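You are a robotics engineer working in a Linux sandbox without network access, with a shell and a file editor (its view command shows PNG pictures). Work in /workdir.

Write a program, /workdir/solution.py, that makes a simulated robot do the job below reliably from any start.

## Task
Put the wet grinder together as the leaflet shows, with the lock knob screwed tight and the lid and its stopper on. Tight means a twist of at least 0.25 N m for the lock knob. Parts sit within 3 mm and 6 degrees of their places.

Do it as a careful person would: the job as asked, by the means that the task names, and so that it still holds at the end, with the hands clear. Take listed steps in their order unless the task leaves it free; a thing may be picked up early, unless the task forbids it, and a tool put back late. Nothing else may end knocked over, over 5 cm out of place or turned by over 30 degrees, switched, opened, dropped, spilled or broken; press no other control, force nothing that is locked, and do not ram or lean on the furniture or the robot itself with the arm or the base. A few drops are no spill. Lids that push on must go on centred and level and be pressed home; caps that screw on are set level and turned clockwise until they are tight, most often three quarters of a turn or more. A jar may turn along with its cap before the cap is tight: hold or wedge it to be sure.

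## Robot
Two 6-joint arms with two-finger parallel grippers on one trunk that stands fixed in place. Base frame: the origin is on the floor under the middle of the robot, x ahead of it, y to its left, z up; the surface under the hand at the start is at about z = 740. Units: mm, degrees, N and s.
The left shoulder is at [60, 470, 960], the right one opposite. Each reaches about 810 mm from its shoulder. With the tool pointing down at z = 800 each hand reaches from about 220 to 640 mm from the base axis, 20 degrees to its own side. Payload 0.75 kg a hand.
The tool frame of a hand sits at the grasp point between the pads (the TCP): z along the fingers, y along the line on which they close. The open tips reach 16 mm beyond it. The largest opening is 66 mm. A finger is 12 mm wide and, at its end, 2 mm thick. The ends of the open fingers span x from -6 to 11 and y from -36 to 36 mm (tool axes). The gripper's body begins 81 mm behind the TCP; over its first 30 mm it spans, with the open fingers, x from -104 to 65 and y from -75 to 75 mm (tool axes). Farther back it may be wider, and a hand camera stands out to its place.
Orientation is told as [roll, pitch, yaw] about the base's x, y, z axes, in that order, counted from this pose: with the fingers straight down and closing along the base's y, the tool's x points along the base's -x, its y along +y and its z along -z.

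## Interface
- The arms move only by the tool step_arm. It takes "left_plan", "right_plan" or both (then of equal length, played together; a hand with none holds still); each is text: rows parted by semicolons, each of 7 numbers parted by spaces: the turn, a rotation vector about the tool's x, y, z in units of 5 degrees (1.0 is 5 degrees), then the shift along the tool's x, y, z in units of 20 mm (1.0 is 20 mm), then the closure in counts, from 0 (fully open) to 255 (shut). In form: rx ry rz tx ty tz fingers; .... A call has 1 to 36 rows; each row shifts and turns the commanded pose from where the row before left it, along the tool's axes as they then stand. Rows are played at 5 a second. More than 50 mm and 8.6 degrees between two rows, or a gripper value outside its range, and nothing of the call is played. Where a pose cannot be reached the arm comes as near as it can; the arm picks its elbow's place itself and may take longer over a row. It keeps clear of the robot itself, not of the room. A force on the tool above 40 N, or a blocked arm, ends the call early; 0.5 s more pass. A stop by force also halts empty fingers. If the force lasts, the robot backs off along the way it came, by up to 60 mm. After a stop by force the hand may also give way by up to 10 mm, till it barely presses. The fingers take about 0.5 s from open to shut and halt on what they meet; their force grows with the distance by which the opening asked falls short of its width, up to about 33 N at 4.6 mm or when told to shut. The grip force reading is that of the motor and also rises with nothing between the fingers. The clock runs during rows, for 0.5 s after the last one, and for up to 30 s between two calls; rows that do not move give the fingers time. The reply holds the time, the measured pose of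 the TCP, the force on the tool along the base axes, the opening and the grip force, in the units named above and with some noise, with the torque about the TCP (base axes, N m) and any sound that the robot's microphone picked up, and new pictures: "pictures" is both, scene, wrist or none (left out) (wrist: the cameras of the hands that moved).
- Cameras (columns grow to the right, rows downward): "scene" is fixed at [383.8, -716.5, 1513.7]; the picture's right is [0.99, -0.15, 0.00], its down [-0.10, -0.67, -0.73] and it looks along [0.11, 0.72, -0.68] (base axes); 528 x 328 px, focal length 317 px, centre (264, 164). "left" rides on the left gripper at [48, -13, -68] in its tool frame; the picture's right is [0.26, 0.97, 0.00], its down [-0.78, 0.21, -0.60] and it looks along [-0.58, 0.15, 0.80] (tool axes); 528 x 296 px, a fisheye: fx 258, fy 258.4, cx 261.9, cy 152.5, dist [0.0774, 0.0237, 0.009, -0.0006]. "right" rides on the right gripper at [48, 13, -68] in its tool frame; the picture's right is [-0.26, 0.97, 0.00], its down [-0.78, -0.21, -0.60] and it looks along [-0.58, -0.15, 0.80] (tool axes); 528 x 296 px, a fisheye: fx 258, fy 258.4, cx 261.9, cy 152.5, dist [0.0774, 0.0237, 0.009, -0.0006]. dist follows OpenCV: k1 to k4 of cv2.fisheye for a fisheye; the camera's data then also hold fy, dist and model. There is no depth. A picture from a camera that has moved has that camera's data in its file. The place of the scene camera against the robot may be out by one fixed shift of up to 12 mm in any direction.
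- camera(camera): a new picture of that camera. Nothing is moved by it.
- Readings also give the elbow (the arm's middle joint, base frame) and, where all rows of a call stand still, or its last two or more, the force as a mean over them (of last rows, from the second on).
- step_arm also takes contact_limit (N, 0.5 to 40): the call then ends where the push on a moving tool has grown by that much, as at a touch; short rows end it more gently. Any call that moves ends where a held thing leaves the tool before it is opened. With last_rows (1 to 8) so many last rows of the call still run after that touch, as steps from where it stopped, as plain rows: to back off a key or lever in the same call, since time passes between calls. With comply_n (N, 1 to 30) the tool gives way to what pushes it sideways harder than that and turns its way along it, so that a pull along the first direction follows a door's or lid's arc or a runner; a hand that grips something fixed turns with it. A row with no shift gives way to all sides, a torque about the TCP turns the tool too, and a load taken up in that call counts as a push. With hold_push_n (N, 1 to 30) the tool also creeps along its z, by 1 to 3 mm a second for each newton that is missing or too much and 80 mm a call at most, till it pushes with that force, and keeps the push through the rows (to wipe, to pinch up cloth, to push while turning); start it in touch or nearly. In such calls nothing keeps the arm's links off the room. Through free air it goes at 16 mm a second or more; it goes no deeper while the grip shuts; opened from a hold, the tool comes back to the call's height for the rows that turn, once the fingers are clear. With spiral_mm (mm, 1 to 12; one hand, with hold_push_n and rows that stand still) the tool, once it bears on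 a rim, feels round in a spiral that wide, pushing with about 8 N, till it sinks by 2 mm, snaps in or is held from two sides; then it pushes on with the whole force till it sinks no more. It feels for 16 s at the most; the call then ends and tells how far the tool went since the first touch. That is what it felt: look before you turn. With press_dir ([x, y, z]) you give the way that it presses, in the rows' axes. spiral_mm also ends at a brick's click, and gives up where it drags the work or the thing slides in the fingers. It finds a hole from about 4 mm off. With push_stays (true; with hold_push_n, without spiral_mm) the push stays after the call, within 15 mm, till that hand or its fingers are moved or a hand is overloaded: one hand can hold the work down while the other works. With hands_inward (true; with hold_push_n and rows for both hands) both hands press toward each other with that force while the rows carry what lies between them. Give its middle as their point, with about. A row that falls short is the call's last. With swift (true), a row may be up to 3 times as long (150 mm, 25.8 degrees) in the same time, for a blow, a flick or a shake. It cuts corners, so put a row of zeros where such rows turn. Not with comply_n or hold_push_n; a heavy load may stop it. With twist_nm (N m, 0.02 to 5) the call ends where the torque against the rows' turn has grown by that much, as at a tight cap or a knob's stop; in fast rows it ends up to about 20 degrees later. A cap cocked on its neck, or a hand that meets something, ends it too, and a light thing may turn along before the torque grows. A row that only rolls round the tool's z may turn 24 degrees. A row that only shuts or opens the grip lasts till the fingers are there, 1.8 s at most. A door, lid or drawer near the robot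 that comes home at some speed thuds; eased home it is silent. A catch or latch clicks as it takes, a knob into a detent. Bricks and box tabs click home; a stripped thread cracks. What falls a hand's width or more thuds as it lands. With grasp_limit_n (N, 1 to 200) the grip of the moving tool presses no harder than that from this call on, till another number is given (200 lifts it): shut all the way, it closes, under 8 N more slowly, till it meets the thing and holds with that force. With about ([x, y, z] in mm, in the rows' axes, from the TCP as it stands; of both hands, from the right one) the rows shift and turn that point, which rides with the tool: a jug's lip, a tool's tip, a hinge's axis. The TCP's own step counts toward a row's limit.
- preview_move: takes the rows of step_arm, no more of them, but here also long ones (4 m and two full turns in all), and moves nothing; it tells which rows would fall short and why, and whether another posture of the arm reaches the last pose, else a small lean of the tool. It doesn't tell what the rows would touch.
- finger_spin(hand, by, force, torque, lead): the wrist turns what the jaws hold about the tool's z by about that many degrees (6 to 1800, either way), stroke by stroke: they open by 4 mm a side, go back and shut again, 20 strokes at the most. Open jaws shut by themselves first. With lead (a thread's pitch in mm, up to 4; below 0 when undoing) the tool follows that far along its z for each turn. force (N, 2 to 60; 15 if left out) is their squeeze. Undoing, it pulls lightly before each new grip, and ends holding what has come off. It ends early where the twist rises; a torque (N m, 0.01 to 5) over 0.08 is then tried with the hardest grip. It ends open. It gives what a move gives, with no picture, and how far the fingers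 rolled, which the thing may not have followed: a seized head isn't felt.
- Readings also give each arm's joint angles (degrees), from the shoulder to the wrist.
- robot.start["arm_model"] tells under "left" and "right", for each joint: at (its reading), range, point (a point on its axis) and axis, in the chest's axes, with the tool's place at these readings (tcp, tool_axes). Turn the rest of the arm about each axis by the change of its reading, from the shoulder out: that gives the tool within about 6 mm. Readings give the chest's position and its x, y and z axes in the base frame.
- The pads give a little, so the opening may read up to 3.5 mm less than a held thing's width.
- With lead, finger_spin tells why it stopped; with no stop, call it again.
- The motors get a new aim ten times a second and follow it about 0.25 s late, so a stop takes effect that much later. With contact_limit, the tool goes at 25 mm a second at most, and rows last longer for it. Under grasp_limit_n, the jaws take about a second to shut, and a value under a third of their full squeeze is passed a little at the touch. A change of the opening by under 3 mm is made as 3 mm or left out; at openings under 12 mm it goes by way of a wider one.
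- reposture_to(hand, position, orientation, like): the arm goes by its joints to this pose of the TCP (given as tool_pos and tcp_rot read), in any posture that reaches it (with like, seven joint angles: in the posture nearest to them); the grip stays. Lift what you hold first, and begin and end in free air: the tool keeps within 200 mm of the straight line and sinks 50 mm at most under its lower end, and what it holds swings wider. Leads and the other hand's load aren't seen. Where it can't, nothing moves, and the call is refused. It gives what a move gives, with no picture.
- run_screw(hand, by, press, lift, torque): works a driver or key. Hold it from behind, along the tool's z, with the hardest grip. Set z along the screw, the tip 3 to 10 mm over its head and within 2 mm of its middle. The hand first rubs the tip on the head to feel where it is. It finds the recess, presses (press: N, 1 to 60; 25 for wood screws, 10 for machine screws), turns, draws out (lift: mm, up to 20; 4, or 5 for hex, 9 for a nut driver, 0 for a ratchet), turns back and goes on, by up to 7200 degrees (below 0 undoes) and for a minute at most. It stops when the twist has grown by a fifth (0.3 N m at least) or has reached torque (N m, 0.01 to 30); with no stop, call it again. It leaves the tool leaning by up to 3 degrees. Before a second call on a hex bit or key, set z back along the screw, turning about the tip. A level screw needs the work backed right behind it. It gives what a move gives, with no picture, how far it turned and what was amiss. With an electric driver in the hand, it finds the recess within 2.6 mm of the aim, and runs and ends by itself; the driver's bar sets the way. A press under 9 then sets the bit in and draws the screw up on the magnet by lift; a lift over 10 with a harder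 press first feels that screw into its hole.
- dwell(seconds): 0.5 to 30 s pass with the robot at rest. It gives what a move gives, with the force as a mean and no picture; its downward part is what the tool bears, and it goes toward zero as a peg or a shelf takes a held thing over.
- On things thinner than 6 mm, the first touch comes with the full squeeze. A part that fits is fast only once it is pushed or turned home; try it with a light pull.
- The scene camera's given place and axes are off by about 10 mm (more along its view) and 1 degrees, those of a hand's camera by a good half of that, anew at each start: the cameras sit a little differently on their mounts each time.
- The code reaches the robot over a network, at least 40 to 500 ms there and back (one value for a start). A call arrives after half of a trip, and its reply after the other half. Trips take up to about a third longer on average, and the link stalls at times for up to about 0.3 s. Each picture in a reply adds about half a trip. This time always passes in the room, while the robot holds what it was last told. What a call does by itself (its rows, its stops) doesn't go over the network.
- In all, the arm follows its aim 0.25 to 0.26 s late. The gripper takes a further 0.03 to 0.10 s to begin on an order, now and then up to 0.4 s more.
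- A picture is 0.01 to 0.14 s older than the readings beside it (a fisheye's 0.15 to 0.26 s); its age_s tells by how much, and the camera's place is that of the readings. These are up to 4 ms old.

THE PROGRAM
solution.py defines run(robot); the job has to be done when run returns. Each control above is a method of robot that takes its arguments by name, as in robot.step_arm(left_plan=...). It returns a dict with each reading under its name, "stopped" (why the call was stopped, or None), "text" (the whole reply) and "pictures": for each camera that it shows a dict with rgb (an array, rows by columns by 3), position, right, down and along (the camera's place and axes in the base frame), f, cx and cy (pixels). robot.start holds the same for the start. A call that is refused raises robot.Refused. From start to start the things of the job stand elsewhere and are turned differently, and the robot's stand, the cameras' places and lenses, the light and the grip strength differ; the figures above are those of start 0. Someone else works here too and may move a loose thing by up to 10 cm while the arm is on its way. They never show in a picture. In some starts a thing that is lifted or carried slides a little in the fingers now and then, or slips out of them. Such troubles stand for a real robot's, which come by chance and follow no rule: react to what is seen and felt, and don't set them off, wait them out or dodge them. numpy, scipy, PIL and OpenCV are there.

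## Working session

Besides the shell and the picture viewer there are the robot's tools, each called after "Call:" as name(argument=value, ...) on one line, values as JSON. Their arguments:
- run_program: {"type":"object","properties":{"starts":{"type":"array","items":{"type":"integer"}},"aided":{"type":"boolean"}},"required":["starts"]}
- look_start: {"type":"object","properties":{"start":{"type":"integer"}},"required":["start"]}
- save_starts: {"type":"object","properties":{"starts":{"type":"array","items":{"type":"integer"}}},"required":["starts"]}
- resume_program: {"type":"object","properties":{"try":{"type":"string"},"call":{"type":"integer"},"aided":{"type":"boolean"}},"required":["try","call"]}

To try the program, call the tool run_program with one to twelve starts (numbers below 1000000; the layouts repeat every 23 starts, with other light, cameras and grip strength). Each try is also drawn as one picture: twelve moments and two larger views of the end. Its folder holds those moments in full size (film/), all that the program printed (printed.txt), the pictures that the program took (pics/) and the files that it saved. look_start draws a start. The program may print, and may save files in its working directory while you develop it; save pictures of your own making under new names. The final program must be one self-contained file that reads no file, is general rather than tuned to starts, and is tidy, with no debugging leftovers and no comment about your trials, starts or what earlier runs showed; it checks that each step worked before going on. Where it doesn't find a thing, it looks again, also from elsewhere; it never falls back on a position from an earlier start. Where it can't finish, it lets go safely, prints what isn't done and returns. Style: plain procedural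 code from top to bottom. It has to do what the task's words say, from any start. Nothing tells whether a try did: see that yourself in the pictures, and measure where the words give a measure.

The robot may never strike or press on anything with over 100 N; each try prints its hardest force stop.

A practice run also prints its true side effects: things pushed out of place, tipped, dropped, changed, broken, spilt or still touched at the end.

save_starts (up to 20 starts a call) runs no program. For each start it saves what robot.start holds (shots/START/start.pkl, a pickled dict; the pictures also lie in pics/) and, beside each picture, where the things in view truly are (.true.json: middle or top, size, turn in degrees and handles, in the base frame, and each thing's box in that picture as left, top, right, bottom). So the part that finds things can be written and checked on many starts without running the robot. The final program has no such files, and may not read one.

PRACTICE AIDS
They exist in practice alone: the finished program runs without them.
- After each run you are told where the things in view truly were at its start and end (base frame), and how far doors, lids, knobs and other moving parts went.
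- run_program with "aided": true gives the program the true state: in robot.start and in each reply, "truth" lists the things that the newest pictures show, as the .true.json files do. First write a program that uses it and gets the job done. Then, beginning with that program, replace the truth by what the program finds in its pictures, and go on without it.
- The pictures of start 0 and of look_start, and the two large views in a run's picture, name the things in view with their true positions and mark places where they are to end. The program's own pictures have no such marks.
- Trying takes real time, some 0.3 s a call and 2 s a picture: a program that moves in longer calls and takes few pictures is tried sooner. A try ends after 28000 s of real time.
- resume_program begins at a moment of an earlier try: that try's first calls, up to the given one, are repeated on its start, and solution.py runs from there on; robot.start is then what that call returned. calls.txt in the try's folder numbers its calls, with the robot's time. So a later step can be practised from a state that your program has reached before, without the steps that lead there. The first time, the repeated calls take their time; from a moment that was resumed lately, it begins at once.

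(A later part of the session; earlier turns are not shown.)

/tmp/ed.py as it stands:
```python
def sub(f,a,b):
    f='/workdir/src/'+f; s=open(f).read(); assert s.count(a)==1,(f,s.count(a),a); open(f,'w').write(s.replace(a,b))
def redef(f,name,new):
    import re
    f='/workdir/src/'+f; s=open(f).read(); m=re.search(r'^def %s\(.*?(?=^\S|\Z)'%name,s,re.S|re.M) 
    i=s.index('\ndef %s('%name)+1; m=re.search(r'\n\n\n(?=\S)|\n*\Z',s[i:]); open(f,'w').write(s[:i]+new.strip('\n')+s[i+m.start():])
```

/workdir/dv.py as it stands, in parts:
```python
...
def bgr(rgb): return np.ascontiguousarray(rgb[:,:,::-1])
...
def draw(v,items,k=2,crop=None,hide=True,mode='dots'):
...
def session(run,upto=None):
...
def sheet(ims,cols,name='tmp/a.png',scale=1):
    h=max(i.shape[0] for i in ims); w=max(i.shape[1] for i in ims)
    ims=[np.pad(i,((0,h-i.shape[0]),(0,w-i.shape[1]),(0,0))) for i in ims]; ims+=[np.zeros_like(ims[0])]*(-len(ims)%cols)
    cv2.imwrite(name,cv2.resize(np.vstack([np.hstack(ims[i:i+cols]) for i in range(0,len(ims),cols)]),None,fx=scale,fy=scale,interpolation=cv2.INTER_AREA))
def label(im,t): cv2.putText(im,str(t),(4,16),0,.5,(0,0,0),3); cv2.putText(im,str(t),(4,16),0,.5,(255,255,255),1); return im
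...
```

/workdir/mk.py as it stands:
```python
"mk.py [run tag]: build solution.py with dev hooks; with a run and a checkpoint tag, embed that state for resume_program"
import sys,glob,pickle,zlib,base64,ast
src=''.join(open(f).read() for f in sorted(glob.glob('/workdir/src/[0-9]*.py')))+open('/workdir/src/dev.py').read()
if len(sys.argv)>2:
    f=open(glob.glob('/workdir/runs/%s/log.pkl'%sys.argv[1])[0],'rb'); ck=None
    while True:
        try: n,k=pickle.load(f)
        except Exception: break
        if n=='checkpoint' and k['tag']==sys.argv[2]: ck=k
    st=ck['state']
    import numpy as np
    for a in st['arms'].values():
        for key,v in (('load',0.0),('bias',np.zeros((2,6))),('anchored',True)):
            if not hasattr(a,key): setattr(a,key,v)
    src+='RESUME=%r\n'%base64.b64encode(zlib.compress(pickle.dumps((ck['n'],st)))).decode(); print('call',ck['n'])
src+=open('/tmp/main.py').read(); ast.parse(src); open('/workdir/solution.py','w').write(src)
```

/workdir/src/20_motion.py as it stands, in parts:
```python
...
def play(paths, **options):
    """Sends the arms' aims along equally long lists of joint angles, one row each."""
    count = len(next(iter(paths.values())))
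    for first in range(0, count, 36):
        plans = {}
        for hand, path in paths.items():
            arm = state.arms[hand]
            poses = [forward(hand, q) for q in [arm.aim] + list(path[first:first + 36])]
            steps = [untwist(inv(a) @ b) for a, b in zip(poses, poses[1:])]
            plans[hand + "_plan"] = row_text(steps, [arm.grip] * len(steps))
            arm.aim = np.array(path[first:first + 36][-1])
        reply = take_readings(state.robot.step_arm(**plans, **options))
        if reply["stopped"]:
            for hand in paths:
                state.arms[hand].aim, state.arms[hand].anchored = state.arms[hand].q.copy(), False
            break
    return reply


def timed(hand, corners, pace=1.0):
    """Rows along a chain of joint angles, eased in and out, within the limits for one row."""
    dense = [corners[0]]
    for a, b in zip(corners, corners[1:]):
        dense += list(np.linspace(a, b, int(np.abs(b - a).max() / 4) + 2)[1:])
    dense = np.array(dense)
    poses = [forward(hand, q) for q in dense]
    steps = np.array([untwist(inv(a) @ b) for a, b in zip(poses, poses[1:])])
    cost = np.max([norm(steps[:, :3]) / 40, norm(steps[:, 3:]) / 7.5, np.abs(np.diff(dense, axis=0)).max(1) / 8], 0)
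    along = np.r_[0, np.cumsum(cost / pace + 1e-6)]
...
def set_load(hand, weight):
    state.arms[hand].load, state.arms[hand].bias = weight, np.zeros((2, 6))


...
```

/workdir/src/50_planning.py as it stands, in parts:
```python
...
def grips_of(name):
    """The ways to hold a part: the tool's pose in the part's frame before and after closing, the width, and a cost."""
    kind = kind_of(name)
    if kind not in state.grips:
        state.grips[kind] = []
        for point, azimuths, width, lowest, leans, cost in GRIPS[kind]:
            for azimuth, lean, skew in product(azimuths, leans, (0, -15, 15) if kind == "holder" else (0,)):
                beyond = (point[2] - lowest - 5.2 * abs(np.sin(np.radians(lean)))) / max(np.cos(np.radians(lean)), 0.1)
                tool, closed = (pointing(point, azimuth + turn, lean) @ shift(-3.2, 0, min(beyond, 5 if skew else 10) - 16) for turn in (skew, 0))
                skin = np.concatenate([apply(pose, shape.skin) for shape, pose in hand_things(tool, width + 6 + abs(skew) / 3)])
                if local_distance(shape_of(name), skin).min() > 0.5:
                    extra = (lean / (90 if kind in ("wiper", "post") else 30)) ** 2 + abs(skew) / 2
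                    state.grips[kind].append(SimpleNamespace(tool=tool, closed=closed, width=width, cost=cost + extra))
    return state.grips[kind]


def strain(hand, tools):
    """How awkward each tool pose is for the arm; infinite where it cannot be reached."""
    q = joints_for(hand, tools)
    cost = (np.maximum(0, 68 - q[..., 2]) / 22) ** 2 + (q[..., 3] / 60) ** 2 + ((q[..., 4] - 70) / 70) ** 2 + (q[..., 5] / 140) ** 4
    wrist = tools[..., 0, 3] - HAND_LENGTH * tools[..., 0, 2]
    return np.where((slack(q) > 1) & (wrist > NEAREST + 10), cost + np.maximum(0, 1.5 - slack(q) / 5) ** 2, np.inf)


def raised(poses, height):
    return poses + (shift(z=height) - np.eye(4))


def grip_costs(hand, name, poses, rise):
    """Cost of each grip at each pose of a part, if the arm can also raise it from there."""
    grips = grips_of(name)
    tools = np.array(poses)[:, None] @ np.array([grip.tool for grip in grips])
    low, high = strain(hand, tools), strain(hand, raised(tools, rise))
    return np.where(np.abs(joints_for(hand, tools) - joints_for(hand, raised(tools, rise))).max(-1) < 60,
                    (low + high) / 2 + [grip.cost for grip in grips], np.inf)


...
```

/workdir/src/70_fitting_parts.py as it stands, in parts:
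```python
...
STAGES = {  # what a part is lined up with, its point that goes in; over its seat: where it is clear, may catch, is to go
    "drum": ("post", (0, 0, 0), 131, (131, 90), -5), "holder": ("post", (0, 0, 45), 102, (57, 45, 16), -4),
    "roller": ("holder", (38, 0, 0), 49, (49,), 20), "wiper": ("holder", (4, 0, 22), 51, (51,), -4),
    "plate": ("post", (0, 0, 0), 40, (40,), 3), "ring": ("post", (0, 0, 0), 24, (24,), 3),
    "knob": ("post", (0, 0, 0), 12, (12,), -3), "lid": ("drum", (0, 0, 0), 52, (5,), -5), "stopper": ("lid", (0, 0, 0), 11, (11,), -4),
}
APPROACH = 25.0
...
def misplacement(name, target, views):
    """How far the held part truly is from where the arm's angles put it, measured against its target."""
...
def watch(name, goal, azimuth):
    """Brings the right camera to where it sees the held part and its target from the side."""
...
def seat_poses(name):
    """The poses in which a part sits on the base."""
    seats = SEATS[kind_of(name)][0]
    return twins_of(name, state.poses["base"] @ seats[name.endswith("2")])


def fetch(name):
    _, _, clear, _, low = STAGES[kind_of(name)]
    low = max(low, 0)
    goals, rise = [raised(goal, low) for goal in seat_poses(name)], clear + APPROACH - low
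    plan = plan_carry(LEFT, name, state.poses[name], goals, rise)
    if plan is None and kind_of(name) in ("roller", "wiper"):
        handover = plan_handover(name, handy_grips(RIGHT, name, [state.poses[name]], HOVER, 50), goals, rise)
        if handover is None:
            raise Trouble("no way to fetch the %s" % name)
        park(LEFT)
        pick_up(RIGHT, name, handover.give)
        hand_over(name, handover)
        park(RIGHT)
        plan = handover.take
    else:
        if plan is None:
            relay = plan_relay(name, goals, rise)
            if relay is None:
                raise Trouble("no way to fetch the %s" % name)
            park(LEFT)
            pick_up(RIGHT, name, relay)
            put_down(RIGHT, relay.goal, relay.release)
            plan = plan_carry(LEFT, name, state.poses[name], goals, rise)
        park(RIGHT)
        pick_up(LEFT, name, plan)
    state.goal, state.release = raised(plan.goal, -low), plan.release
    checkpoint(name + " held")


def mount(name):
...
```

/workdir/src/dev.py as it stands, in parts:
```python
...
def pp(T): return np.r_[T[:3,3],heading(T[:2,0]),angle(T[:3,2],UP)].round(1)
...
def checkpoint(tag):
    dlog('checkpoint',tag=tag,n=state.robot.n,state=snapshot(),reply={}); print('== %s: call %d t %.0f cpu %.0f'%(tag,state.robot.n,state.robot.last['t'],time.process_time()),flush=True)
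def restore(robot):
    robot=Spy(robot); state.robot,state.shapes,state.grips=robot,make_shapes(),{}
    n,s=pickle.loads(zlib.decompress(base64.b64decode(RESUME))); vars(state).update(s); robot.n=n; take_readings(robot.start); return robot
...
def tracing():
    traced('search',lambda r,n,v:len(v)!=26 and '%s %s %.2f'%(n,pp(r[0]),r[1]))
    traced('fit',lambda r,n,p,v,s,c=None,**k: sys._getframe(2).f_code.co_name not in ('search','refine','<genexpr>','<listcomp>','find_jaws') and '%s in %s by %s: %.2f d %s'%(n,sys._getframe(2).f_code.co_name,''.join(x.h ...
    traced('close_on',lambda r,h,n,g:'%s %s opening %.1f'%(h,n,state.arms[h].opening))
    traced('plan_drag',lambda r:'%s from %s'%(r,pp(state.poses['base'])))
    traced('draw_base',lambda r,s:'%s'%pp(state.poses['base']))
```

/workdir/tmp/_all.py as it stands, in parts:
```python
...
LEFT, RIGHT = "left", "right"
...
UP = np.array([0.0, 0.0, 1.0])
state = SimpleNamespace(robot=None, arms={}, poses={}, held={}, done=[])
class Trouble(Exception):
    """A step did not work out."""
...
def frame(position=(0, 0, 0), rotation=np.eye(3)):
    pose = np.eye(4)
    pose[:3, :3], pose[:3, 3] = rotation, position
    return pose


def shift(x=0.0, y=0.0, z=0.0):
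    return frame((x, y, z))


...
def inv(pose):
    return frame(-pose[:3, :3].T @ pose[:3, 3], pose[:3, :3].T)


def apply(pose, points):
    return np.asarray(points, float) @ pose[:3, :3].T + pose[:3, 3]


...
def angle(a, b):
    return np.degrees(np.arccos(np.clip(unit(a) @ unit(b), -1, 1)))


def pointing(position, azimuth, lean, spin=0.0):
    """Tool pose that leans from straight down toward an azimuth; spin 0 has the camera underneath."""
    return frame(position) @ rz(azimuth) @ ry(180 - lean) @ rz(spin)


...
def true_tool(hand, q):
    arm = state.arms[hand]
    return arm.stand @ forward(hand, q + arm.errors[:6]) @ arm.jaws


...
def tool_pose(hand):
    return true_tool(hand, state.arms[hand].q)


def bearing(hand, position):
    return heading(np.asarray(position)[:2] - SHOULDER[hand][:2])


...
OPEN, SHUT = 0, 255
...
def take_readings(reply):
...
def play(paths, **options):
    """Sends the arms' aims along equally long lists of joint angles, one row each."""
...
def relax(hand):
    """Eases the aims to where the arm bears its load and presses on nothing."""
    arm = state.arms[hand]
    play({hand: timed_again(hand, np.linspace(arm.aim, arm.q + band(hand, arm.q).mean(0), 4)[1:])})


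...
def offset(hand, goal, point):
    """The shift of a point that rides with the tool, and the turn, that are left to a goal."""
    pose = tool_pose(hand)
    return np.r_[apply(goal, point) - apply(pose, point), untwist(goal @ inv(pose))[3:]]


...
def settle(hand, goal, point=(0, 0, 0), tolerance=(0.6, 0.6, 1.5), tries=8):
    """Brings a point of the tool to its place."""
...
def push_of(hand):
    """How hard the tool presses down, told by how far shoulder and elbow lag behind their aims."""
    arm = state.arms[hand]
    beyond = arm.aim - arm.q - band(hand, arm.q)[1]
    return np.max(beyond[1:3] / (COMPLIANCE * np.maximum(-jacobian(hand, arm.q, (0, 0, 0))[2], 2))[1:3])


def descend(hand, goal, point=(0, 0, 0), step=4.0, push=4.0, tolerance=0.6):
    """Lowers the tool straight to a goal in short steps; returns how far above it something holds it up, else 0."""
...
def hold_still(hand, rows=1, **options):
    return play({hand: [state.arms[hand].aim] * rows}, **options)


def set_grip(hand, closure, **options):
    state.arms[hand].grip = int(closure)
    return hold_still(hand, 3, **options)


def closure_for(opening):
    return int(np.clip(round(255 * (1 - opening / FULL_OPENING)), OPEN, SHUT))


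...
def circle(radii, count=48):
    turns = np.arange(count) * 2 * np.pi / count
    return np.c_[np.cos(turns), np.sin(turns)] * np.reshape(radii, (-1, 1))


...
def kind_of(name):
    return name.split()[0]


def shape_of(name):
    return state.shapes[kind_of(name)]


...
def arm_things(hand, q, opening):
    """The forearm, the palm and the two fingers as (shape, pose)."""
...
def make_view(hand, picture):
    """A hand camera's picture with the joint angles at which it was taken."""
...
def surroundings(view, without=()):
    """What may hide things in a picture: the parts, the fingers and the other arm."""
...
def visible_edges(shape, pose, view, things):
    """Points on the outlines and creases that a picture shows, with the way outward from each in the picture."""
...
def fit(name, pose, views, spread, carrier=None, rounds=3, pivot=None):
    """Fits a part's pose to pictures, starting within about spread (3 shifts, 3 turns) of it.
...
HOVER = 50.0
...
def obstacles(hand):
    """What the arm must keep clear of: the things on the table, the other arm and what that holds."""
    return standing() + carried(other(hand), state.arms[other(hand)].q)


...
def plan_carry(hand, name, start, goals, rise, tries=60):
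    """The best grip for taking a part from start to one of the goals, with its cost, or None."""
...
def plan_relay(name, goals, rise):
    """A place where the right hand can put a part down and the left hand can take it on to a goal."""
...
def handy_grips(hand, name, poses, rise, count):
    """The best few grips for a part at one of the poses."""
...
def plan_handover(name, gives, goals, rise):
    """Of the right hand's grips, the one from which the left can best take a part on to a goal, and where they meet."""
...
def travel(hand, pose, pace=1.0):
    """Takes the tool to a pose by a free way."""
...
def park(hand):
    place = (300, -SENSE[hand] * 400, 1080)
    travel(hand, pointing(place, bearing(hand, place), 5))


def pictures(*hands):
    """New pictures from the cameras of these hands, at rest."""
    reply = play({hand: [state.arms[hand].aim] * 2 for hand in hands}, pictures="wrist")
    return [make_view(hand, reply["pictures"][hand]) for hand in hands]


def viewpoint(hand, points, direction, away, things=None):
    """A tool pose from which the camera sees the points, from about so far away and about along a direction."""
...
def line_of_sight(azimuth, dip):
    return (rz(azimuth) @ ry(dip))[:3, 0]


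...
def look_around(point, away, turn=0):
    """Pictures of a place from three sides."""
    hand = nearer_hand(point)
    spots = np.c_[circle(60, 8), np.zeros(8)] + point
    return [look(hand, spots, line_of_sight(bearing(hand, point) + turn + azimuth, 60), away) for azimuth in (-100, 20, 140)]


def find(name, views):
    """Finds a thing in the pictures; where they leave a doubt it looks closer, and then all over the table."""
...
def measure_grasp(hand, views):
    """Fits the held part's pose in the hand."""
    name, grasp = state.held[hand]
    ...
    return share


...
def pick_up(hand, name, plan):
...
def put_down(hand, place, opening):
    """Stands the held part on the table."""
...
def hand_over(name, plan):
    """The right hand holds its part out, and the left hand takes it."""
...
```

```bash
cd /workdir && cat /tmp/ed.py; cat > /tmp/e1.py <<'E'
exec(open('/tmp/ed.py').read())
sub('src/20_motion.py','''                state.arms[hand].aim, state.arms[hand].anchored = state.arms[hand].q.copy(), False
            break
    return reply
''','''                state.arms[hand].aim, state.arms[hand].anchored = state.arms[hand].q.copy(), False
            break
    check_holds()
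    return reply


def check_holds():
    """Fingers that have shut altogether have lost what they held."""
    for hand, (name, grasp) in state.held.items():
        if state.arms[hand].opening < 1.5:
            state.lost[name] = (tool_pose(hand) @ state.held.pop(hand)[1])[:3, 3]
            set_load(hand, 0.0)
            raise Trouble("the %s slipped out of the %s hand" % (name, hand))
''')
sub('src/50_planning.py','''                tool, closed = (pointing(point, azimuth + turn, lean) @ shift(-3.2, 0, min(beyond, 5 if skew else 10) - 16) for turn in (skew, 0))
''','''                pinch = shift(-0.5 if kind == "knob" else -3.2, 0, min(beyond, 5 if skew else 10) - 16)
                tool, closed = (pointing(point, azimuth + turn, lean) @ pinch for turn in (skew, 0))
''')
sub('src/50_planning.py','''    low, high = strain(hand, tools), strain(hand, raised(tools, rise))
''','''    low, high = strain(hand, tools), strain(hand, raised(tools, rise))
    if name == "knob" and hand == LEFT:
        low[:, [angle(grip.tool[:3, 2], -UP) > 1 for grip in grips]] = np.inf
''')
E
python3 /tmp/e1.py; OMP_NUM_THREADS=1 timeout 550 python3 /tmp/t_plan.py knob 0 1 2 3 4 5 6 7 8 9 10 11 12 13 14 15 16 17 18 19 20 21
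```

```text
def sub(f,a,b):
    f='/workdir/src/'+f; s=open(f).read(); assert s.count(a)==1,(f,s.count(a),a); open(f,'w').write(s.replace(a,b))
def redef(f,name,new):
    import re
    f='/workdir/src/'+f; s=open(f).read(); m=re.search(r'^def %s\(.*?(?=^\S|\Z)'%name,s,re.S|re.M) 
    i=s.index('\ndef %s('%name)+1; m=re.search(r'\n\n\n(?=\S)|\n*\Z',s[i:]); open(f,'w').write(s[:i]+new.strip('\n')+s[i+m.start():])
S 0 d 580->496   kno 1 1s
S 1 d 593->499   kno 1 1s
S 2 d 552->499   kno 1 1s
S 3 d 563->498   kno 1 1s
S 4 d 588->499   kno 2 1s
S 5 d 583->493   kno 0 0s
S 6 d 555->495   kno 1 1s
S 7 d 574->499   kno 3 1s
S 8 d 588->498   kno 6 1s
S 9 d 562->491   kno 1 1s
S 10 d 563->491   kno 5 1s
S 11 d 591->496   kno 4 1s
S 12 d 590->495   kno 3 1s
S 13 d 610->499   kno 2 1s
S 14 d 540->492   kno 4 1s
S 15 d 569->491   kno 14 1s
S 16 d 641->500   kno 3 1s
S 17 d 577->491   kno 0 1s
S 18 d 669->491   kno 1 1s
S 19 d 567->495   kno 0 1s
S 20 d 605->492   kno 4 1s
S 21 d 541->512   kno 2 1sTraceback (most recent call last):
  File "/tmp/e1.py", line 2, in <module>
    sub('src/20_motion.py','''                state.arms[hand].aim, state.arms[hand].anchored = state.arms[hand].q.copy(), False
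    ~~~^^^^^^^^^^^^^^^^^^^^^^^^^^^^^^^^^^^^^^^^^^^^^^^^^^^^^^^^^^^^^^^^^^^^^^^^^^^^^^^^^^^^^^^^^^^^^^^^^^^^^^^^^^^^^^^^^^^^^^^^^
                break
                ^^^^^
    ...<13 lines>...
                raise Trouble("the %s slipped out of the %s hand" % (name, hand))
                ^^^^^^^^^^^^^^^^^^^^^^^^^^^^^^^^^^^^^^^^^^^^^^^^^^^^^^^^^^^^^^^^^
    ''')
    ^^^^
  File "<string>", line 2, in sub
FileNotFoundError: [Errno 2] No such file or directory: '/workdir/src/src/20_motion.py'
```

```bash
cd /workdir && sed -i "s#'src/#'#" /tmp/e1.py && python3 /tmp/e1.py; OMP_NUM_THREADS=1 timeout 550 python3 /tmp/t_plan.py knob 0 1 2 3 4 5 6 7 8 9 10 11 12 13 14 15 16 17 18 19 20 21 | awk '{printf "%s:%s ", $2,$6}'
```

```text
0:2 1:1 2:2 3:1 4:3 5:1 6:1 7:3 8:7 9:2 10:5 11:4 12:4 13:2 14:4 15:15 16:NONE 17:1 18:2 19:2 20:4 21:2 
```

```bash
cd /workdir && cat > /tmp/e2.py <<'E'
exec(open('/tmp/ed.py').read())
redef('70_fitting_parts.py','fetch','''
def pass_left(name, goals, rise):
    """Brings a part that the left arm cannot fetch itself into the left hand, or onto the table near it."""
    if kind_of(name) in ("roller", "wiper"):
        gives = [state.held_by] if RIGHT in state.held else handy_grips(RIGHT, name, [state.poses[name]], HOVER, 50)
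        plan = plan_handover(name, gives, goals, rise)
    else:
        plan = plan_relay(name, goals, rise)


def fetch(name):
    _, _, clear, _, low = STAGES[kind_of(name)]
    low = max(low, 0)
    goals, rise = [raised(goal, low) for goal in seat_poses(name)], clear + APPROACH - low
    if name not in state.poses:
        find(name, look_around(state.lost[name], 200 + shape_of(name).radius))
    plan = plan_carry(LEFT, name, state.poses[name], goals, rise)
    if plan is None and kind_of(name) in ("roller", "wiper"):
        handover = plan_handover(name, handy_grips(RIGHT, name, [state.poses[name]], HOVER, 50), goals, rise)
        if handover is None:
            raise Trouble("no way to fetch the %s" % name)
        park(LEFT)
        pick_up(RIGHT, name, handover.give)
        hand_over(name, handover)
        park(RIGHT)
        plan = handover.take
    else:
        if plan is None:
            relay = plan_relay(name, goals, rise)
            if relay is None:
                raise Trouble("no way to fetch the %s" % name)
            park(LEFT)
            pick_up(RIGHT, name, relay)
            put_down(RIGHT, relay.goal, relay.release)
            plan = plan_carry(LEFT, name, state.poses[name], goals, rise)
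        park(RIGHT)
        pick_up(LEFT, name, plan)
    state.goal, state.release = raised(plan.goal, -low), plan.release
    checkpoint(name + " held")
''')
s=open('/workdir/src/70_fitting_parts.py').read(); i=s.index('def pass_left'); j=s.index('def fetch'); open('/workdir/src/70_fitting_parts.py','w').write(s[:i]+s[j:])
E
python3 /tmp/e2.py; cat > /tmp/main.py <<'E'
def run(robot):
    restore(robot); tracing()
    for name in ('plate','ring'):
        for k in range(3):
            try: mount(name); break
            except Trouble as t: print('TROUBLE',t)
    name='knob'; fetch(name); goal=state.goal
    target, point, clear, catches, low = STAGES[name]
    error = np.zeros(3)
    def tool_at(height):
        return frame(-error) @ raised(goal, height) @ inv(state.held[LEFT][1]), apply(state.held[LEFT][1], point)
    travel(LEFT, tool_at(clear + APPROACH)[0])
    descend(LEFT, *tool_at(clear + 10))
    views = []
    for azimuth in (40, -40):
        watch(name, goal, azimuth)
        views += pictures(RIGHT)
    views += pictures(LEFT)
    measure_grasp(LEFT, views)
    error = misplacement(name, target, views); state.error=error
    print('error',error, 'grasp',pp(inv(state.held[LEFT][1])))
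    checkpoint('knob lined up')
    settle(LEFT, *tool_at(15), (0.4, 0.4, 1.5)); print(offset(LEFT,*tool_at(0)))
    short=descend(LEFT, *tool_at(-3), step=2, tolerance=0.4); print(short,push_of(LEFT),offset(LEFT,*tool_at(0)))
    measure_grasp(LEFT,pictures(LEFT,RIGHT))
    checkpoint('knob down')
E
python3 mk.py 019_start0 'wiper 2 on'
```

```text
call 566
```

Call:
resume_program(try="019_start0", call=566)

```text
start 0: the program ran to its end; ended at 1147 s after 215 calls; force stops 0; side effects: grinder knob is still touched; picture: runs/020_start0/film.png
truly, at the start (base frame, mm): grinder base middle [500.0, 86.0, 875.0], turned -76.0 degrees; grinder drum middle [390.0, 421.0, 795.0], turned 86.0 degrees; roller holder middle [680.0, -166.0, 771.0], turned 92.0 degrees; stone roller middle [419.0, -137.0, 782.0], turned -90.0 degrees; batter wiper middle [390.0, -368.0, 785.0], turned -90.0 degrees; stone roller middle [419.0, -242.0, 782.0], turned -90.0 degrees; batter wiper middle [450.0, -368.0, 785.0], turned -90.0 degrees; pressure plate middle [576.0, -198.0, 756.0], turned 180.0 degrees; buffer ring middle [736.0, -302.0, 746.0], turned -155.0 degrees; grinder lid middle [645.0, 496.0, 792.0], turned 73.0 degrees; lid stopper middle [508.0, -305.0, 763.0], turned 90.0 degrees; lock knob middle [643.0, -360.0, 752.0], turned 77.0 degrees; draining board middle [490.0, -260.0, 751.0], turned -90.0 degrees
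truly, at the end (base frame, mm): grinder base middle [437.0, 142.0, 875.0], turned -94.0 degrees; grinder drum middle [439.0, 143.0, 926.0], turned 38.0 degrees; roller holder middle [439.0, 142.0, 938.0], turned 86.0 degrees; stone roller middle [445.0, 193.0, 927.0], turned 82.0 degrees; batter wiper middle [381.0, 146.0, 931.0], turned 176.0 degrees; stone roller middle [437.0, 90.0, 928.0], turned -92.0 degrees; batter wiper middle [496.0, 138.0, 931.0], turned -3.0 degrees; pressure plate middle [439.0, 142.0, 977.0], turned -54.0 degrees; buffer ring middle [438.0, 142.0, 991.0], turned -168.0 degrees; grinder lid middle [645.0, 496.0, 792.0], turned 73.0 degrees; lid stopper middle [507.0, -305.0, 763.0], turned 89.0 degrees; lock knob middle [439.0, 142.0, 1016.0], turned -153.0 degrees; draining board middle [510.0, 414.0, 744.0], turned -94.0 degrees
.1  0.2  1.9 -0. ]
   [697] fit ring in misplacement by r: 0.48 d [ 1.2  0.6  1.3 -0.  -0.  -0. ]
   [697] fit post in misplacement by r: 0.49 d [-0.6 -0.1 -0.2  0.  -0.   0. ]
   [697] fit ring in misplacement by r: 0.38 d [ 0.1 -0.4  0.3 -0.   0.   0. ]
   [697] fit post in misplacement by r: 0.56 d [ 0.   0.1  0.3  0.   0.  -0. ]
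   [697] fit ring in misplacement by l: 0.60 d [ 0.3 -0.5 -1.1 -0.  -0.  -0. ]
   [697] fit post in misplacement by l: 0.25 d [-0.4 -0.6 -0.   0.  -0.   0. ]
   error [1.86 0.65 0.63] views 74 apart
== ring lined up: call 697 t 1032 cpu 11
   [700] at 24 miss [-0.14 -0.06 -0.76 -0.12 -0.97  0.12]
   [704] short 0.0 push 1.9 [ 0.46 -0.57  2.61 -0.11 -1.33  0.09]
   [706] on: short 0.0 push 1.5 [ 0.22 -1.08 -3.58 -0.11 -1.33  0.12]
   [707] fit ring in measure_grasp by lr: 0.45 d [-0.7  0.2  1.1 -0.4 -1.4  0.1]
   [711] fit ring in mount by lr: 0.19 d [-1.7  0.3  1.4 -0.   0.2  0. ]
== ring on: call 711 t 1046 cpu 12
   [715] fit knob in confirm by r: 0.51 d [-0.5 -0.   1.3 -0.  -0.4  0.1]
   [717] fit knob in confirm by r: 0.51 d [-0.1 -0.   0.1 -1.1  0.4 -0.5]
   [727] close_on right knob opening 37.5
   [729] fit knob in measure_grasp by r: 0.34 d [-0.4 -0.   0.3 -0.2  0.4  0.1]
   [731] fit knob in measure_grasp by r: 0.15 d [-0.1  0.   0.2 -0.  -0.9  0.2]
   [743] fit knob in confirm by l: 0.35 d [ 2.1  3.9 -0.1 -0.   0.   0.2]
   [745] fit knob in confirm by l: 0.35 d [ 0.  -0.1 -0.2  0.  -0.   0.3]
   [759] close_on left knob opening 37.5
   [761] fit knob in measure_grasp by l: 0.30 d [-1.2  0.1  0.2  0.1  0.1  0.2]
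== knob held: call 761 t 1115 cpu 14
   [769] fit knob in measure_grasp by rrl: 0.32 d [ 0.   0.  -0.1 -0.4 -0.8 -0. ]
   [769] fit knob in misplacement by r: 0.39 d [ 0.9  0.6  1.4 -0.  -0.  -0. ]
   [769] fit post in misplacement by r: 0.43 d [-1.4 -0.4 -0.1  0.  -0.   0. ]
   [769] fit knob in misplacement by r: 0.32 d [ 0.6 -0.3  0.8  0.   0.  -0. ]
   [769] fit post in misplacement by r: 0.53 d [-0.7  0.7 -0.9 -0.  -0.  -0. ]
   [769] fit knob in misplacement by l: 0.33 d [-0.1 -0.1 -0.4  0.  -0.   0. ]
   [769] fit post in misplacement by l: 0.00 d [0. 0. 0. 0. 0. 0.]
error [ 2.5  -0.73  1.42] grasp [  0.9   0.1  23.    0.1 179.3]
== knob lined up: call 769 t 1136 cpu 16
[  2.61  -2.61 -14.63  -0.88  -0.16   0.12]
12.603613577836995 8.169184978306005 [-1.31  0.49 -9.6   0.05  0.79 -0.26]
   [781] fit knob in measure_grasp by lr: 0.31 d [-0.2 -0.   0.1 -0.4  0.3 -0. ]
== knob down: call 781 t 1146 cpu 16
```

```bash
cd /workdir && grep -n "TROUBLE\|==\|plate\|short\|miss" runs/020_start0/printed.txt | head -40; cat > /tmp/v1.py <<'E'
exec(open('/workdir/dv.py').read())
L,V=session('020_start0','knob down')
ims=[]
for v in V:
    if v.n in (764,766,768,769,781,745):
        state.poses=dict(v.poses); P=dict(v.poses); P.update({n:true_tool(h,v.hands[h][0])@g for h,(n,g) in v.held.items()})
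        a=draw(v,[('knob',P['knob'])],3,crop=320)
        e=visible_edges(shape_of('knob'),P['knob'],v,surroundings(v,['knob'])); c=(e.pixels.min(0)+e.pixels.max(0))/2
        im=cv2.resize((255*(bgr(v.rgb)/255.)**0.6).astype(np.uint8),None,fx=3,fy=3,interpolation=cv2.INTER_CUBIC); M=np.float32([[1,0,-(c[0]*3-160)//1],[0,1,-(c[1]*3-160)//1]])
        ims+=[label(a,'%d %s'%(v.n,v.hand)),cv2.warpAffine(im,M,(320,320))]
print([v.n for v in V][-12:])
sheet(ims,4)
E
OMP_NUM_THREADS=1 python3 /tmp/v1.py
```

```text
1:   [570] fit plate in confirm by r: 0.01 d [-1.2  1.5  0.   0.   0.   0. ]
2:TROUBLE the plate is not where it was
3:   [576] search plate [ 552.7 -138.6  748.2   -0.     0.1] 0.62
4:   [580] fit plate in confirm by r: 0.69 d [-0.2 -0.3  0.2  0.  -0.  -0. ]
5:   [582] fit plate in confirm by r: 0.65 d [0.  0.1 0.2 0.  0.  0. ]
6:   [590] close_on right plate opening 26.4
7:   [592] fit plate in measure_grasp by r: 0.60 d [-0.1 -0.1  0.6 -0.2 -0.4  0. ]
8:   [594] fit plate in measure_grasp by r: 0.60 d [ 0.   0.  -0.  -0.   0.2  0.1]
9:   [607] fit plate in confirm by l: 0.61 d [ 2.1  2.7 -0.9  0.1  0.   0. ]
10:   [609] fit plate in confirm by l: 0.57 d [ 0.3 -0.1 -0.6  0.  -0.   0. ]
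11:   [620] close_on left plate opening 26.4
12:   [622] fit plate in measure_grasp by l: 0.57 d [-0.9  0.3  0.2  0.2 -0.1  0.1]
13:== plate held: call 622 t 909 cpu 4
14:   [631] fit plate in measure_grasp by rrl: 0.47 d [ 0.5 -0.4 -1.1  0.6  0.4 -0.1]
15:   [631] fit plate in misplacement by r: 0.49 d [ 1.5  0.1  1.4  0.  -0.  -0. ]
17:   [631] fit plate in misplacement by r: 0.68 d [ 0.3 -0.7  0.1  0.   0.   0. ]
19:   [631] fit plate in misplacement by l: 0.45 d [-0.1  0.  -0.7  0.  -0.  -0. ]
22:== plate lined up: call 631 t 930 cpu 7
23:   [633] at 40 miss [-0.19  0.25  1.27 -0.54 -1.44  0.13]
24:   [635] short 0.0 push -1.1 [ 0.28 -0.36  3.23 -0.7  -1.69  0.25]
25:   [642] on: short 0.0 push -2.5 [ 0.7  -0.55 -2.57  0.2  -0.59 -0.01]
26:   [643] fit plate in measure_grasp by lr: 0.44 d [-0.4  0.3  0.1  0.3  0.7  0.1]
27:   [647] fit plate in mount by lr: 0.48 d [-2.1  0.8  1.1 -0.1 -0.2 -0. ]
28:== plate on: call 647 t 946 cpu 7
38:== ring held: call 689 t 1013 cpu 9
47:== ring lined up: call 697 t 1032 cpu 11
48:   [700] at 24 miss [-0.14 -0.06 -0.76 -0.12 -0.97  0.12]
49:   [704] short 0.0 push 1.9 [ 0.46 -0.57  2.61 -0.11 -1.33  0.09]
50:   [706] on: short 0.0 push 1.5 [ 0.22 -1.08 -3.58 -0.11 -1.33  0.12]
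53:== ring on: call 711 t 1046 cpu 12
63:== knob held: call 761 t 1115 cpu 14
72:== knob lined up: call 769 t 1136 cpu 16
76:== knob down: call 781 t 1146 cpu 16
[715, 717, 729, 731, 743, 745, 761, 766, 768, 769, 781, 781]
```

View /workdir/tmp/a.png

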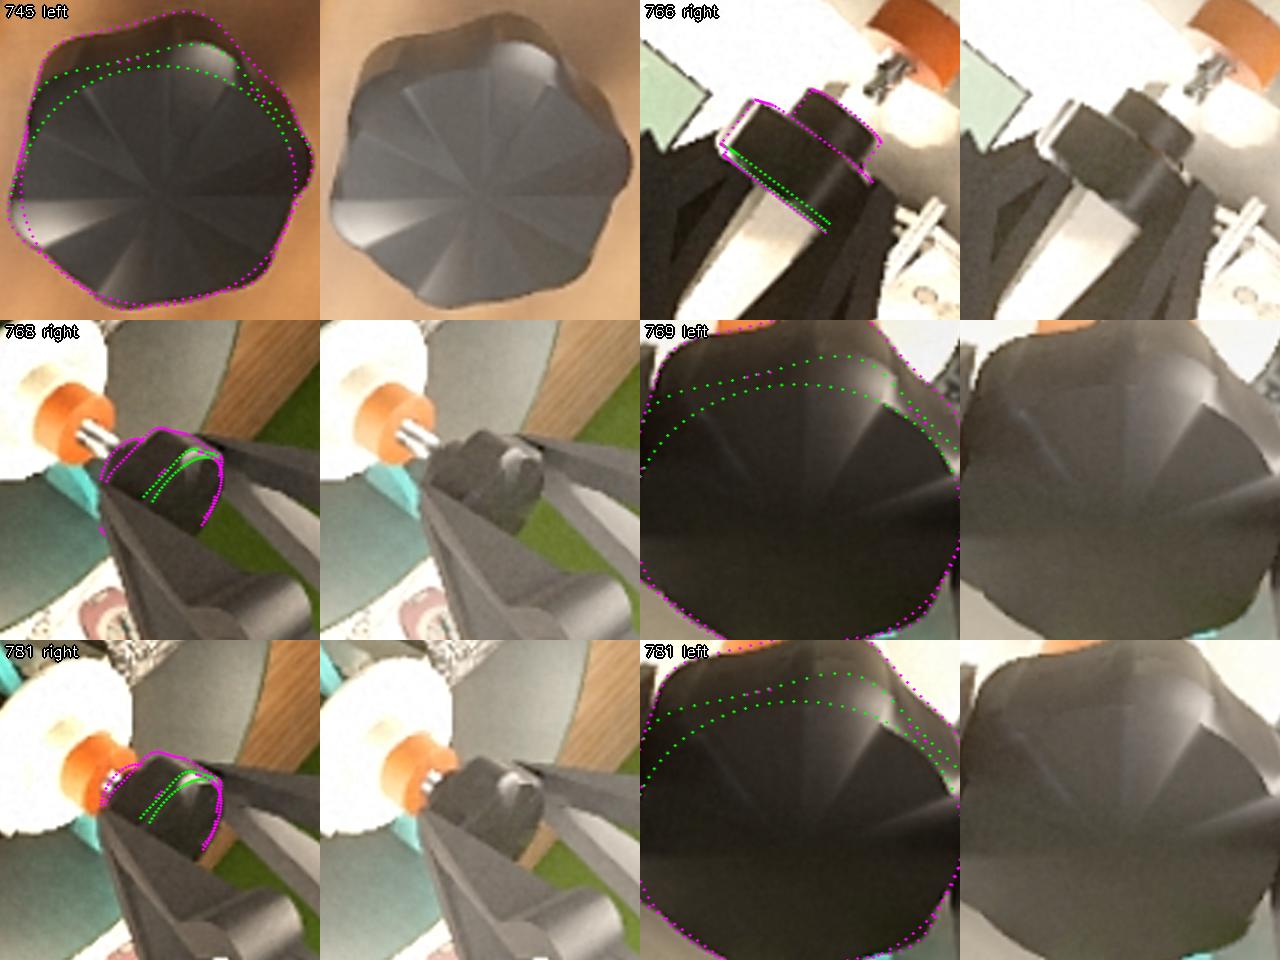

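```bash
cd /workdir && cat > /tmp/main.py <<'E'
def run(robot):
    robot=restore(robot); tracing()
    arm=state.arms[LEFT]; goal=state.goal
    print('q',arm.q,'aim',arm.aim,'torque',arm.torque)
    relax(LEFT)
    state.held.pop(LEFT)
    for k in range(6):
        r=take_readings(robot.finger_spin(hand=LEFT,by=360,force=15,lead=1.25,torque=0.5))
        print(r['text'][-900:] if k==0 else [l for l in r['text'].split('\n') if not l.startswith(('left_','right_','chest'))])
        print('q',arm.q,'open',arm.opening,'tool',(inv(goal)@tool_pose(LEFT))[:3,3],'torque',arm.torque)
        v=make_view(RIGHT,robot.camera(camera=RIGHT)['pictures'][RIGHT])
        p,s=fit('knob',raised(goal,4),[v],(1,1,4,.5,.5,20)); print('knob',(inv(goal)@p)[:3,3],pp(p),s)
        if r['stopped']: break
    checkpoint('spun')
E
python3 mk.py 020_start0 'knob down'
```

```text
call 781
```

Call:
resume_program(try="020_start0", call=781)

```text
start 0: the program crashed; ended at 1180 s after 3 calls; force stops 0; side effects: grinder knob is still touched; picture: runs/021_start0/film.png
truly, at the start (base frame, mm): grinder base middle [500.0, 86.0, 875.0], turned -76.0 degrees; grinder drum middle [390.0, 421.0, 795.0], turned 86.0 degrees; roller holder middle [680.0, -166.0, 771.0], turned 92.0 degrees; stone roller middle [419.0, -137.0, 782.0], turned -90.0 degrees; batter wiper middle [390.0, -368.0, 785.0], turned -90.0 degrees; stone roller middle [419.0, -242.0, 782.0], turned -90.0 degrees; batter wiper middle [450.0, -368.0, 785.0], turned -90.0 degrees; pressure plate middle [576.0, -198.0, 756.0], turned 180.0 degrees; buffer ring middle [736.0, -302.0, 746.0], turned -155.0 degrees; grinder lid middle [645.0, 496.0, 792.0], turned 73.0 degrees; lid stopper middle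 [508.0, -305.0, 763.0], turned 90.0 degrees; lock knob middle [643.0, -360.0, 752.0], turned 77.0 degrees; draining board middle [490.0, -260.0, 751.0], turned -90.0 degrees
truly, at the end (base frame, mm): grinder base middle [437.0, 142.0, 875.0], turned -94.0 degrees; grinder drum middle [439.0, 143.0, 926.0], turned 38.0 degrees; roller holder middle [439.0, 142.0, 938.0], turned 86.0 degrees; stone roller middle [445.0, 193.0, 927.0], turned 82.0 degrees; batter wiper middle [381.0, 146.0, 931.0], turned 176.0 degrees; stone roller middle [437.0, 90.0, 928.0], turned -92.0 degrees; batter wiper middle [496.0, 138.0, 931.0], turned -3.0 degrees; pressure plate middle [439.0, 142.0, 977.0], turned -54.0 degrees; buffer ring middle [438.0, 142.0, 991.0], turned -168.0 degrees; grinder lid middle [645.0, 496.0, 792.0], turned 73.0 degrees; lid stopper middle [507.0, -305.0, 763.0], turned 89.0 degrees; lock knob middle [439.0, 142.0, 1016.0], turned 47.0 degrees; draining board middle [510.0, 414.0, 744.0], turned -94.0 degrees
q [41.11 28.88 54.71  0.61 94.58  9.65] aim [41.15 29.86 53.2   0.68 96.57  8.98] torque [ 0.27 -0.01  0.14]
   [783] stopped: the arm has no room for the strokes
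t: 1179.7
left_tool_pos: [435.8, 139.3, 1027.8]
left_tcp_rot: [0.7, 1.1, 143.6]
left_ft_force: [1.9, -1.0, 0.2]
left_wrist_torque: [0.0, 0.16, 0.05]
left_opening: 37.5
left_grip_force: 11.9
left_joint angles: [41.1, 29.2, 0.0, 54.2, 0.6, 95.5, -175.3]
left_elbow: [208.9, 340.1, 1192.8]
right_tool_pos: [316.2, 110.5, 1098.9]
right_tcp_rot: [40.2, -20.5, -23.1]
right_ft_force: [-0.2, -2.2, 1.0]
right_wrist_torque: [-0.03, 0.02, 0.09]
right_opening: 59.5
right_grip_force: 0.1
right_joint angles: [72.0, 33.3, 0.0, 44.4, -21.3, 63.1, 90.4]
right_elbow: [126.0, -266.2, 1178.0]
chest position: [0.1, 0.1, 960.0]
chest axes: [[1.0, 0.0, 0.0], [0.0, 1.0, 0.0], [0.0, 0.0, 1.0]]
fingers rolled: 163.0
strokes: 5
stopped: the arm has no room for the strokes
q [  41.11   29.27   54.06    0.61   95.52 -175.24] open 37.5 tool [ 1.9   1.54 31.12] torque [0.   0.16 0.05]
   [784] fit knob in run by r: 0.28 d [ 0.1  0.1  4.1  0.  -0.   2.8]
knob [-0.08 -0.14  8.11] [ 436.1  144.4 1004.8  149.9    0.1] 0.27783074061132157
Traceback (most recent call last):
  File "solution.py", line 1994, in run
    checkpoint('spun')
    ~~~~~~~~~~^^^^^^^^
  File "solution.py", line 1963, in checkpoint
    dlog('checkpoint',tag=tag,n=state.robot.n,state=snapshot(),reply={}); print('== %s: call %d t %.0f cpu %.0f'%(tag,state.robot.n,state.robot.last['t'],time.process_time()),flush=True)
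                                                                                                                                    ~~~~~~~~~~~~~~~~^^^^^
KeyError: 't'
```

```bash
cd /workdir && sed -i "s/state.robot.last\['t'\]/state.robot.last.get('t',0)/" src/dev.py && cat > /tmp/main.py <<'E'
def roll_to(angle, pace, **options):
    arm = state.arms[LEFT]
    return play({LEFT: np.linspace(arm.aim, np.r_[arm.aim[:5], angle], int(abs(angle - arm.aim[5]) / pace) + 2)[1:]}, **options)
def run(robot):
    robot=restore(robot); tracing()
    arm=state.arms[LEFT]; goal=state.goal
    state.held.pop(LEFT)
    def rep(t): print(t,'q6 %.1f lag %.2f tq %.2f open %.1f'%(arm.q[5],arm.aim[5]-arm.q[5],arm.torque[2],arm.opening),(inv(goal)@tool_pose(LEFT))[:3,3],'push %.1f'%push_of(LEFT))
    rep('start')
    for k in range(9):
        for a in np.arange(arm.aim[5],-160,-80)[1:].tolist()+[-160]:
            r=roll_to(a,8,twist_nm=0.6); rep('  ')
            if r['stopped']: break
        v=pictures(RIGHT)[0]
        p,s=fit('knob',raised(goal,4),[v],(1,1,4,.5,.5,20)); print('knob',(inv(goal)@p)[:3,3],s)
        checkpoint('stroke %d'%k)
        if r['stopped']: break
        set_grip(LEFT,closure_for(54)); rep('opened')
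        roll_to(160,22)
        tool=tool_pose(LEFT); settle(LEFT,frame(goal[:3,3]+(1.5,1.5,(inv(goal)@p)[2,3]+22),tool[:3,:3]),tolerance=(1.5,1.5,1.5),tries=3)
        set_grip(LEFT,SHUT); hold_still(LEFT,3); rep('closed')
E
python3 mk.py 020_start0 'knob down'
```

```text
call 781
```

Call:
resume_program(try="020_start0", call=781)

```text
start 0: the program ran to its end; ended at 1166 s after 13 calls; force stops 0; side effects: none; picture: runs/022_start0/film.png
truly, at the start (base frame, mm): grinder base middle [500.0, 86.0, 875.0], turned -76.0 degrees; grinder drum middle [390.0, 421.0, 795.0], turned 86.0 degrees; roller holder middle [680.0, -166.0, 771.0], turned 92.0 degrees; stone roller middle [419.0, -137.0, 782.0], turned -90.0 degrees; batter wiper middle [390.0, -368.0, 785.0], turned -90.0 degrees; stone roller middle [419.0, -242.0, 782.0], turned -90.0 degrees; batter wiper middle [450.0, -368.0, 785.0], turned -90.0 degrees; pressure plate middle [576.0, -198.0, 756.0], turned 180.0 degrees; buffer ring middle [736.0, -302.0, 746.0], turned -155.0 degrees; grinder lid middle [645.0, 496.0, 792.0], turned 73.0 degrees; lid stopper middle [508.0, -305.0, 763.0], turned 90.0 degrees; lock knob middle [643.0, -360.0, 752.0], turned 77.0 degrees; draining board middle [490.0, -260.0, 751.0], turned -90.0 degrees
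truly, at the end (base frame, mm): grinder base middle [437.0, 142.0, 875.0], turned -94.0 degrees; grinder drum middle [439.0, 142.0, 926.0], turned 38.0 degrees; roller holder middle [439.0, 141.0, 938.0], turned 86.0 degrees; stone roller middle [445.0, 192.0, 927.0], turned 83.0 degrees; batter wiper middle [381.0, 145.0, 931.0], turned 176.0 degrees; stone roller middle [437.0, 90.0, 927.0], turned -93.0 degrees; batter wiper middle [497.0, 138.0, 931.0], turned -3.0 degrees; pressure plate middle [439.0, 141.0, 977.0], turned -54.0 degrees; buffer ring middle [439.0, 142.0, 991.0], turned -170.0 degrees; grinder lid middle [645.0, 496.0, 792.0], turned 73.0 degrees; lid stopper middle [507.0, -305.0, 763.0], turned 89.0 degrees; lock knob middle [439.0, 142.0, 1016.0], turned 137.0 degrees; draining board middle [510.0, 414.0, 744.0], turned -94.0 degrees
start q6 9.7 lag -0.67 tq 0.14 open 37.5 [ 2.55  0.7  31.05] push 9.6
   q6 -70.4 lag -0.61 tq 0.17 open 37.5 [ 0.11 -0.95 30.84] push 7.9
   q6 -150.3 lag -0.71 tq 0.15 open 37.5 [-1.7   0.61 30.63] push 7.4
   q6 -159.2 lag -0.80 tq 0.14 open 37.5 [-1.69  0.97 30.63] push 7.2
   [785] fit knob in run by r: 0.34 d [ 0.2 -0.   4.1  0.  -0.   6. ]
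knob [-0.15 -0.1   8.06] 0.3423515367978847
== stroke 0: call 785 t 1154 cpu 1
opened q6 -159.3 lag -0.73 tq 0.04 open 54.2 [-2.87  1.3  28.12] push 6.6
   [787] stopped: stopped in row 6 (right hand): the arm was blocked (hand on the other arm); the commanded pose is now the measured one
closed q6 -69.6 lag 2.58 tq 0.22 open 0.0 [  0.78 -43.9   32.71] push 11.5
   [793] stopped: stopped in row 5 (left hand): the torque grew by the amount asked; the commanded pose is now the measured one
   q6 -95.0 lag 0.00 tq -0.04 open 0.0 [ -2.43 -28.96  34.34] push 9.0
   [794] fit knob in run by r: 0.46 d [ 0.2  0.1  4.3  0.  -0.  -7.2]
knob [-0.11 -0.2   8.31] 0.46255503828180133
== stroke 1: call 794 t 1166 cpu 1
```

```bash
cd /workdir && cat > /tmp/main.py <<'E'
def roll_to(angle, pace, **options):
    arm = state.arms[LEFT]
    return play({LEFT: np.linspace(arm.aim, np.r_[arm.aim[:5], angle], int(abs(angle - arm.aim[5]) / pace) + 2)[1:]}, **options)
def run(robot):
    robot=restore(robot); tracing()
    arm=state.arms[LEFT]; goal=state.goal
    state.held.pop(LEFT)
    def rep(t): print(t,'q6 %.1f lag %.2f tq %.2f open %.1f'%(arm.q[5],arm.aim[5]-arm.q[5],arm.torque[2],arm.opening),(inv(goal)@tool_pose(LEFT))[:3,3],'push %.1f'%push_of(LEFT))
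    things=obstacles(RIGHT)+[b for a in range(-160,161,40) for b in arm_things(LEFT,np.r_[arm.q[:5],a],66)]
    middle=apply(goal,(0,0,5))
    travel(RIGHT,viewpoint(RIGHT,middle+np.c_[circle(22,8),np.zeros(8)],line_of_sight(bearing(RIGHT,middle),10),220,things))
    rep('start')
    for k in range(9):
        for a in np.arange(arm.aim[5],-160,-80)[1:].tolist()+[-160]:
            r=roll_to(a,8,twist_nm=0.6)
            if r['stopped'] or k>3 or a==-160: rep('  ')
            if r['stopped']: break
        v=pictures(RIGHT)[0]
        p,s=fit('knob',raised(goal,4),[v],(1,1,4,.5,.5,20)); print('knob',(inv(goal)@p)[:3,3],s)
        checkpoint('stroke %d'%k)
        if r['stopped']: break
        set_grip(LEFT,closure_for(54))
        if roll_to(160,22)['stopped']: break
        tool=tool_pose(LEFT); settle(LEFT,frame(goal[:3,3]+(0,0,(inv(goal)@p)[2,3]+22),tool[:3,:3]),tolerance=(2.5,2.5,1.5),tries=3)
        set_grip(LEFT,SHUT); hold_still(LEFT,3); rep('closed')
E
sed -i "s/robot=restore(robot); tracing()/robot=restore(robot)/" /tmp/main.py; python3 mk.py 020_start0 'knob down'
```

```text
call 781
```

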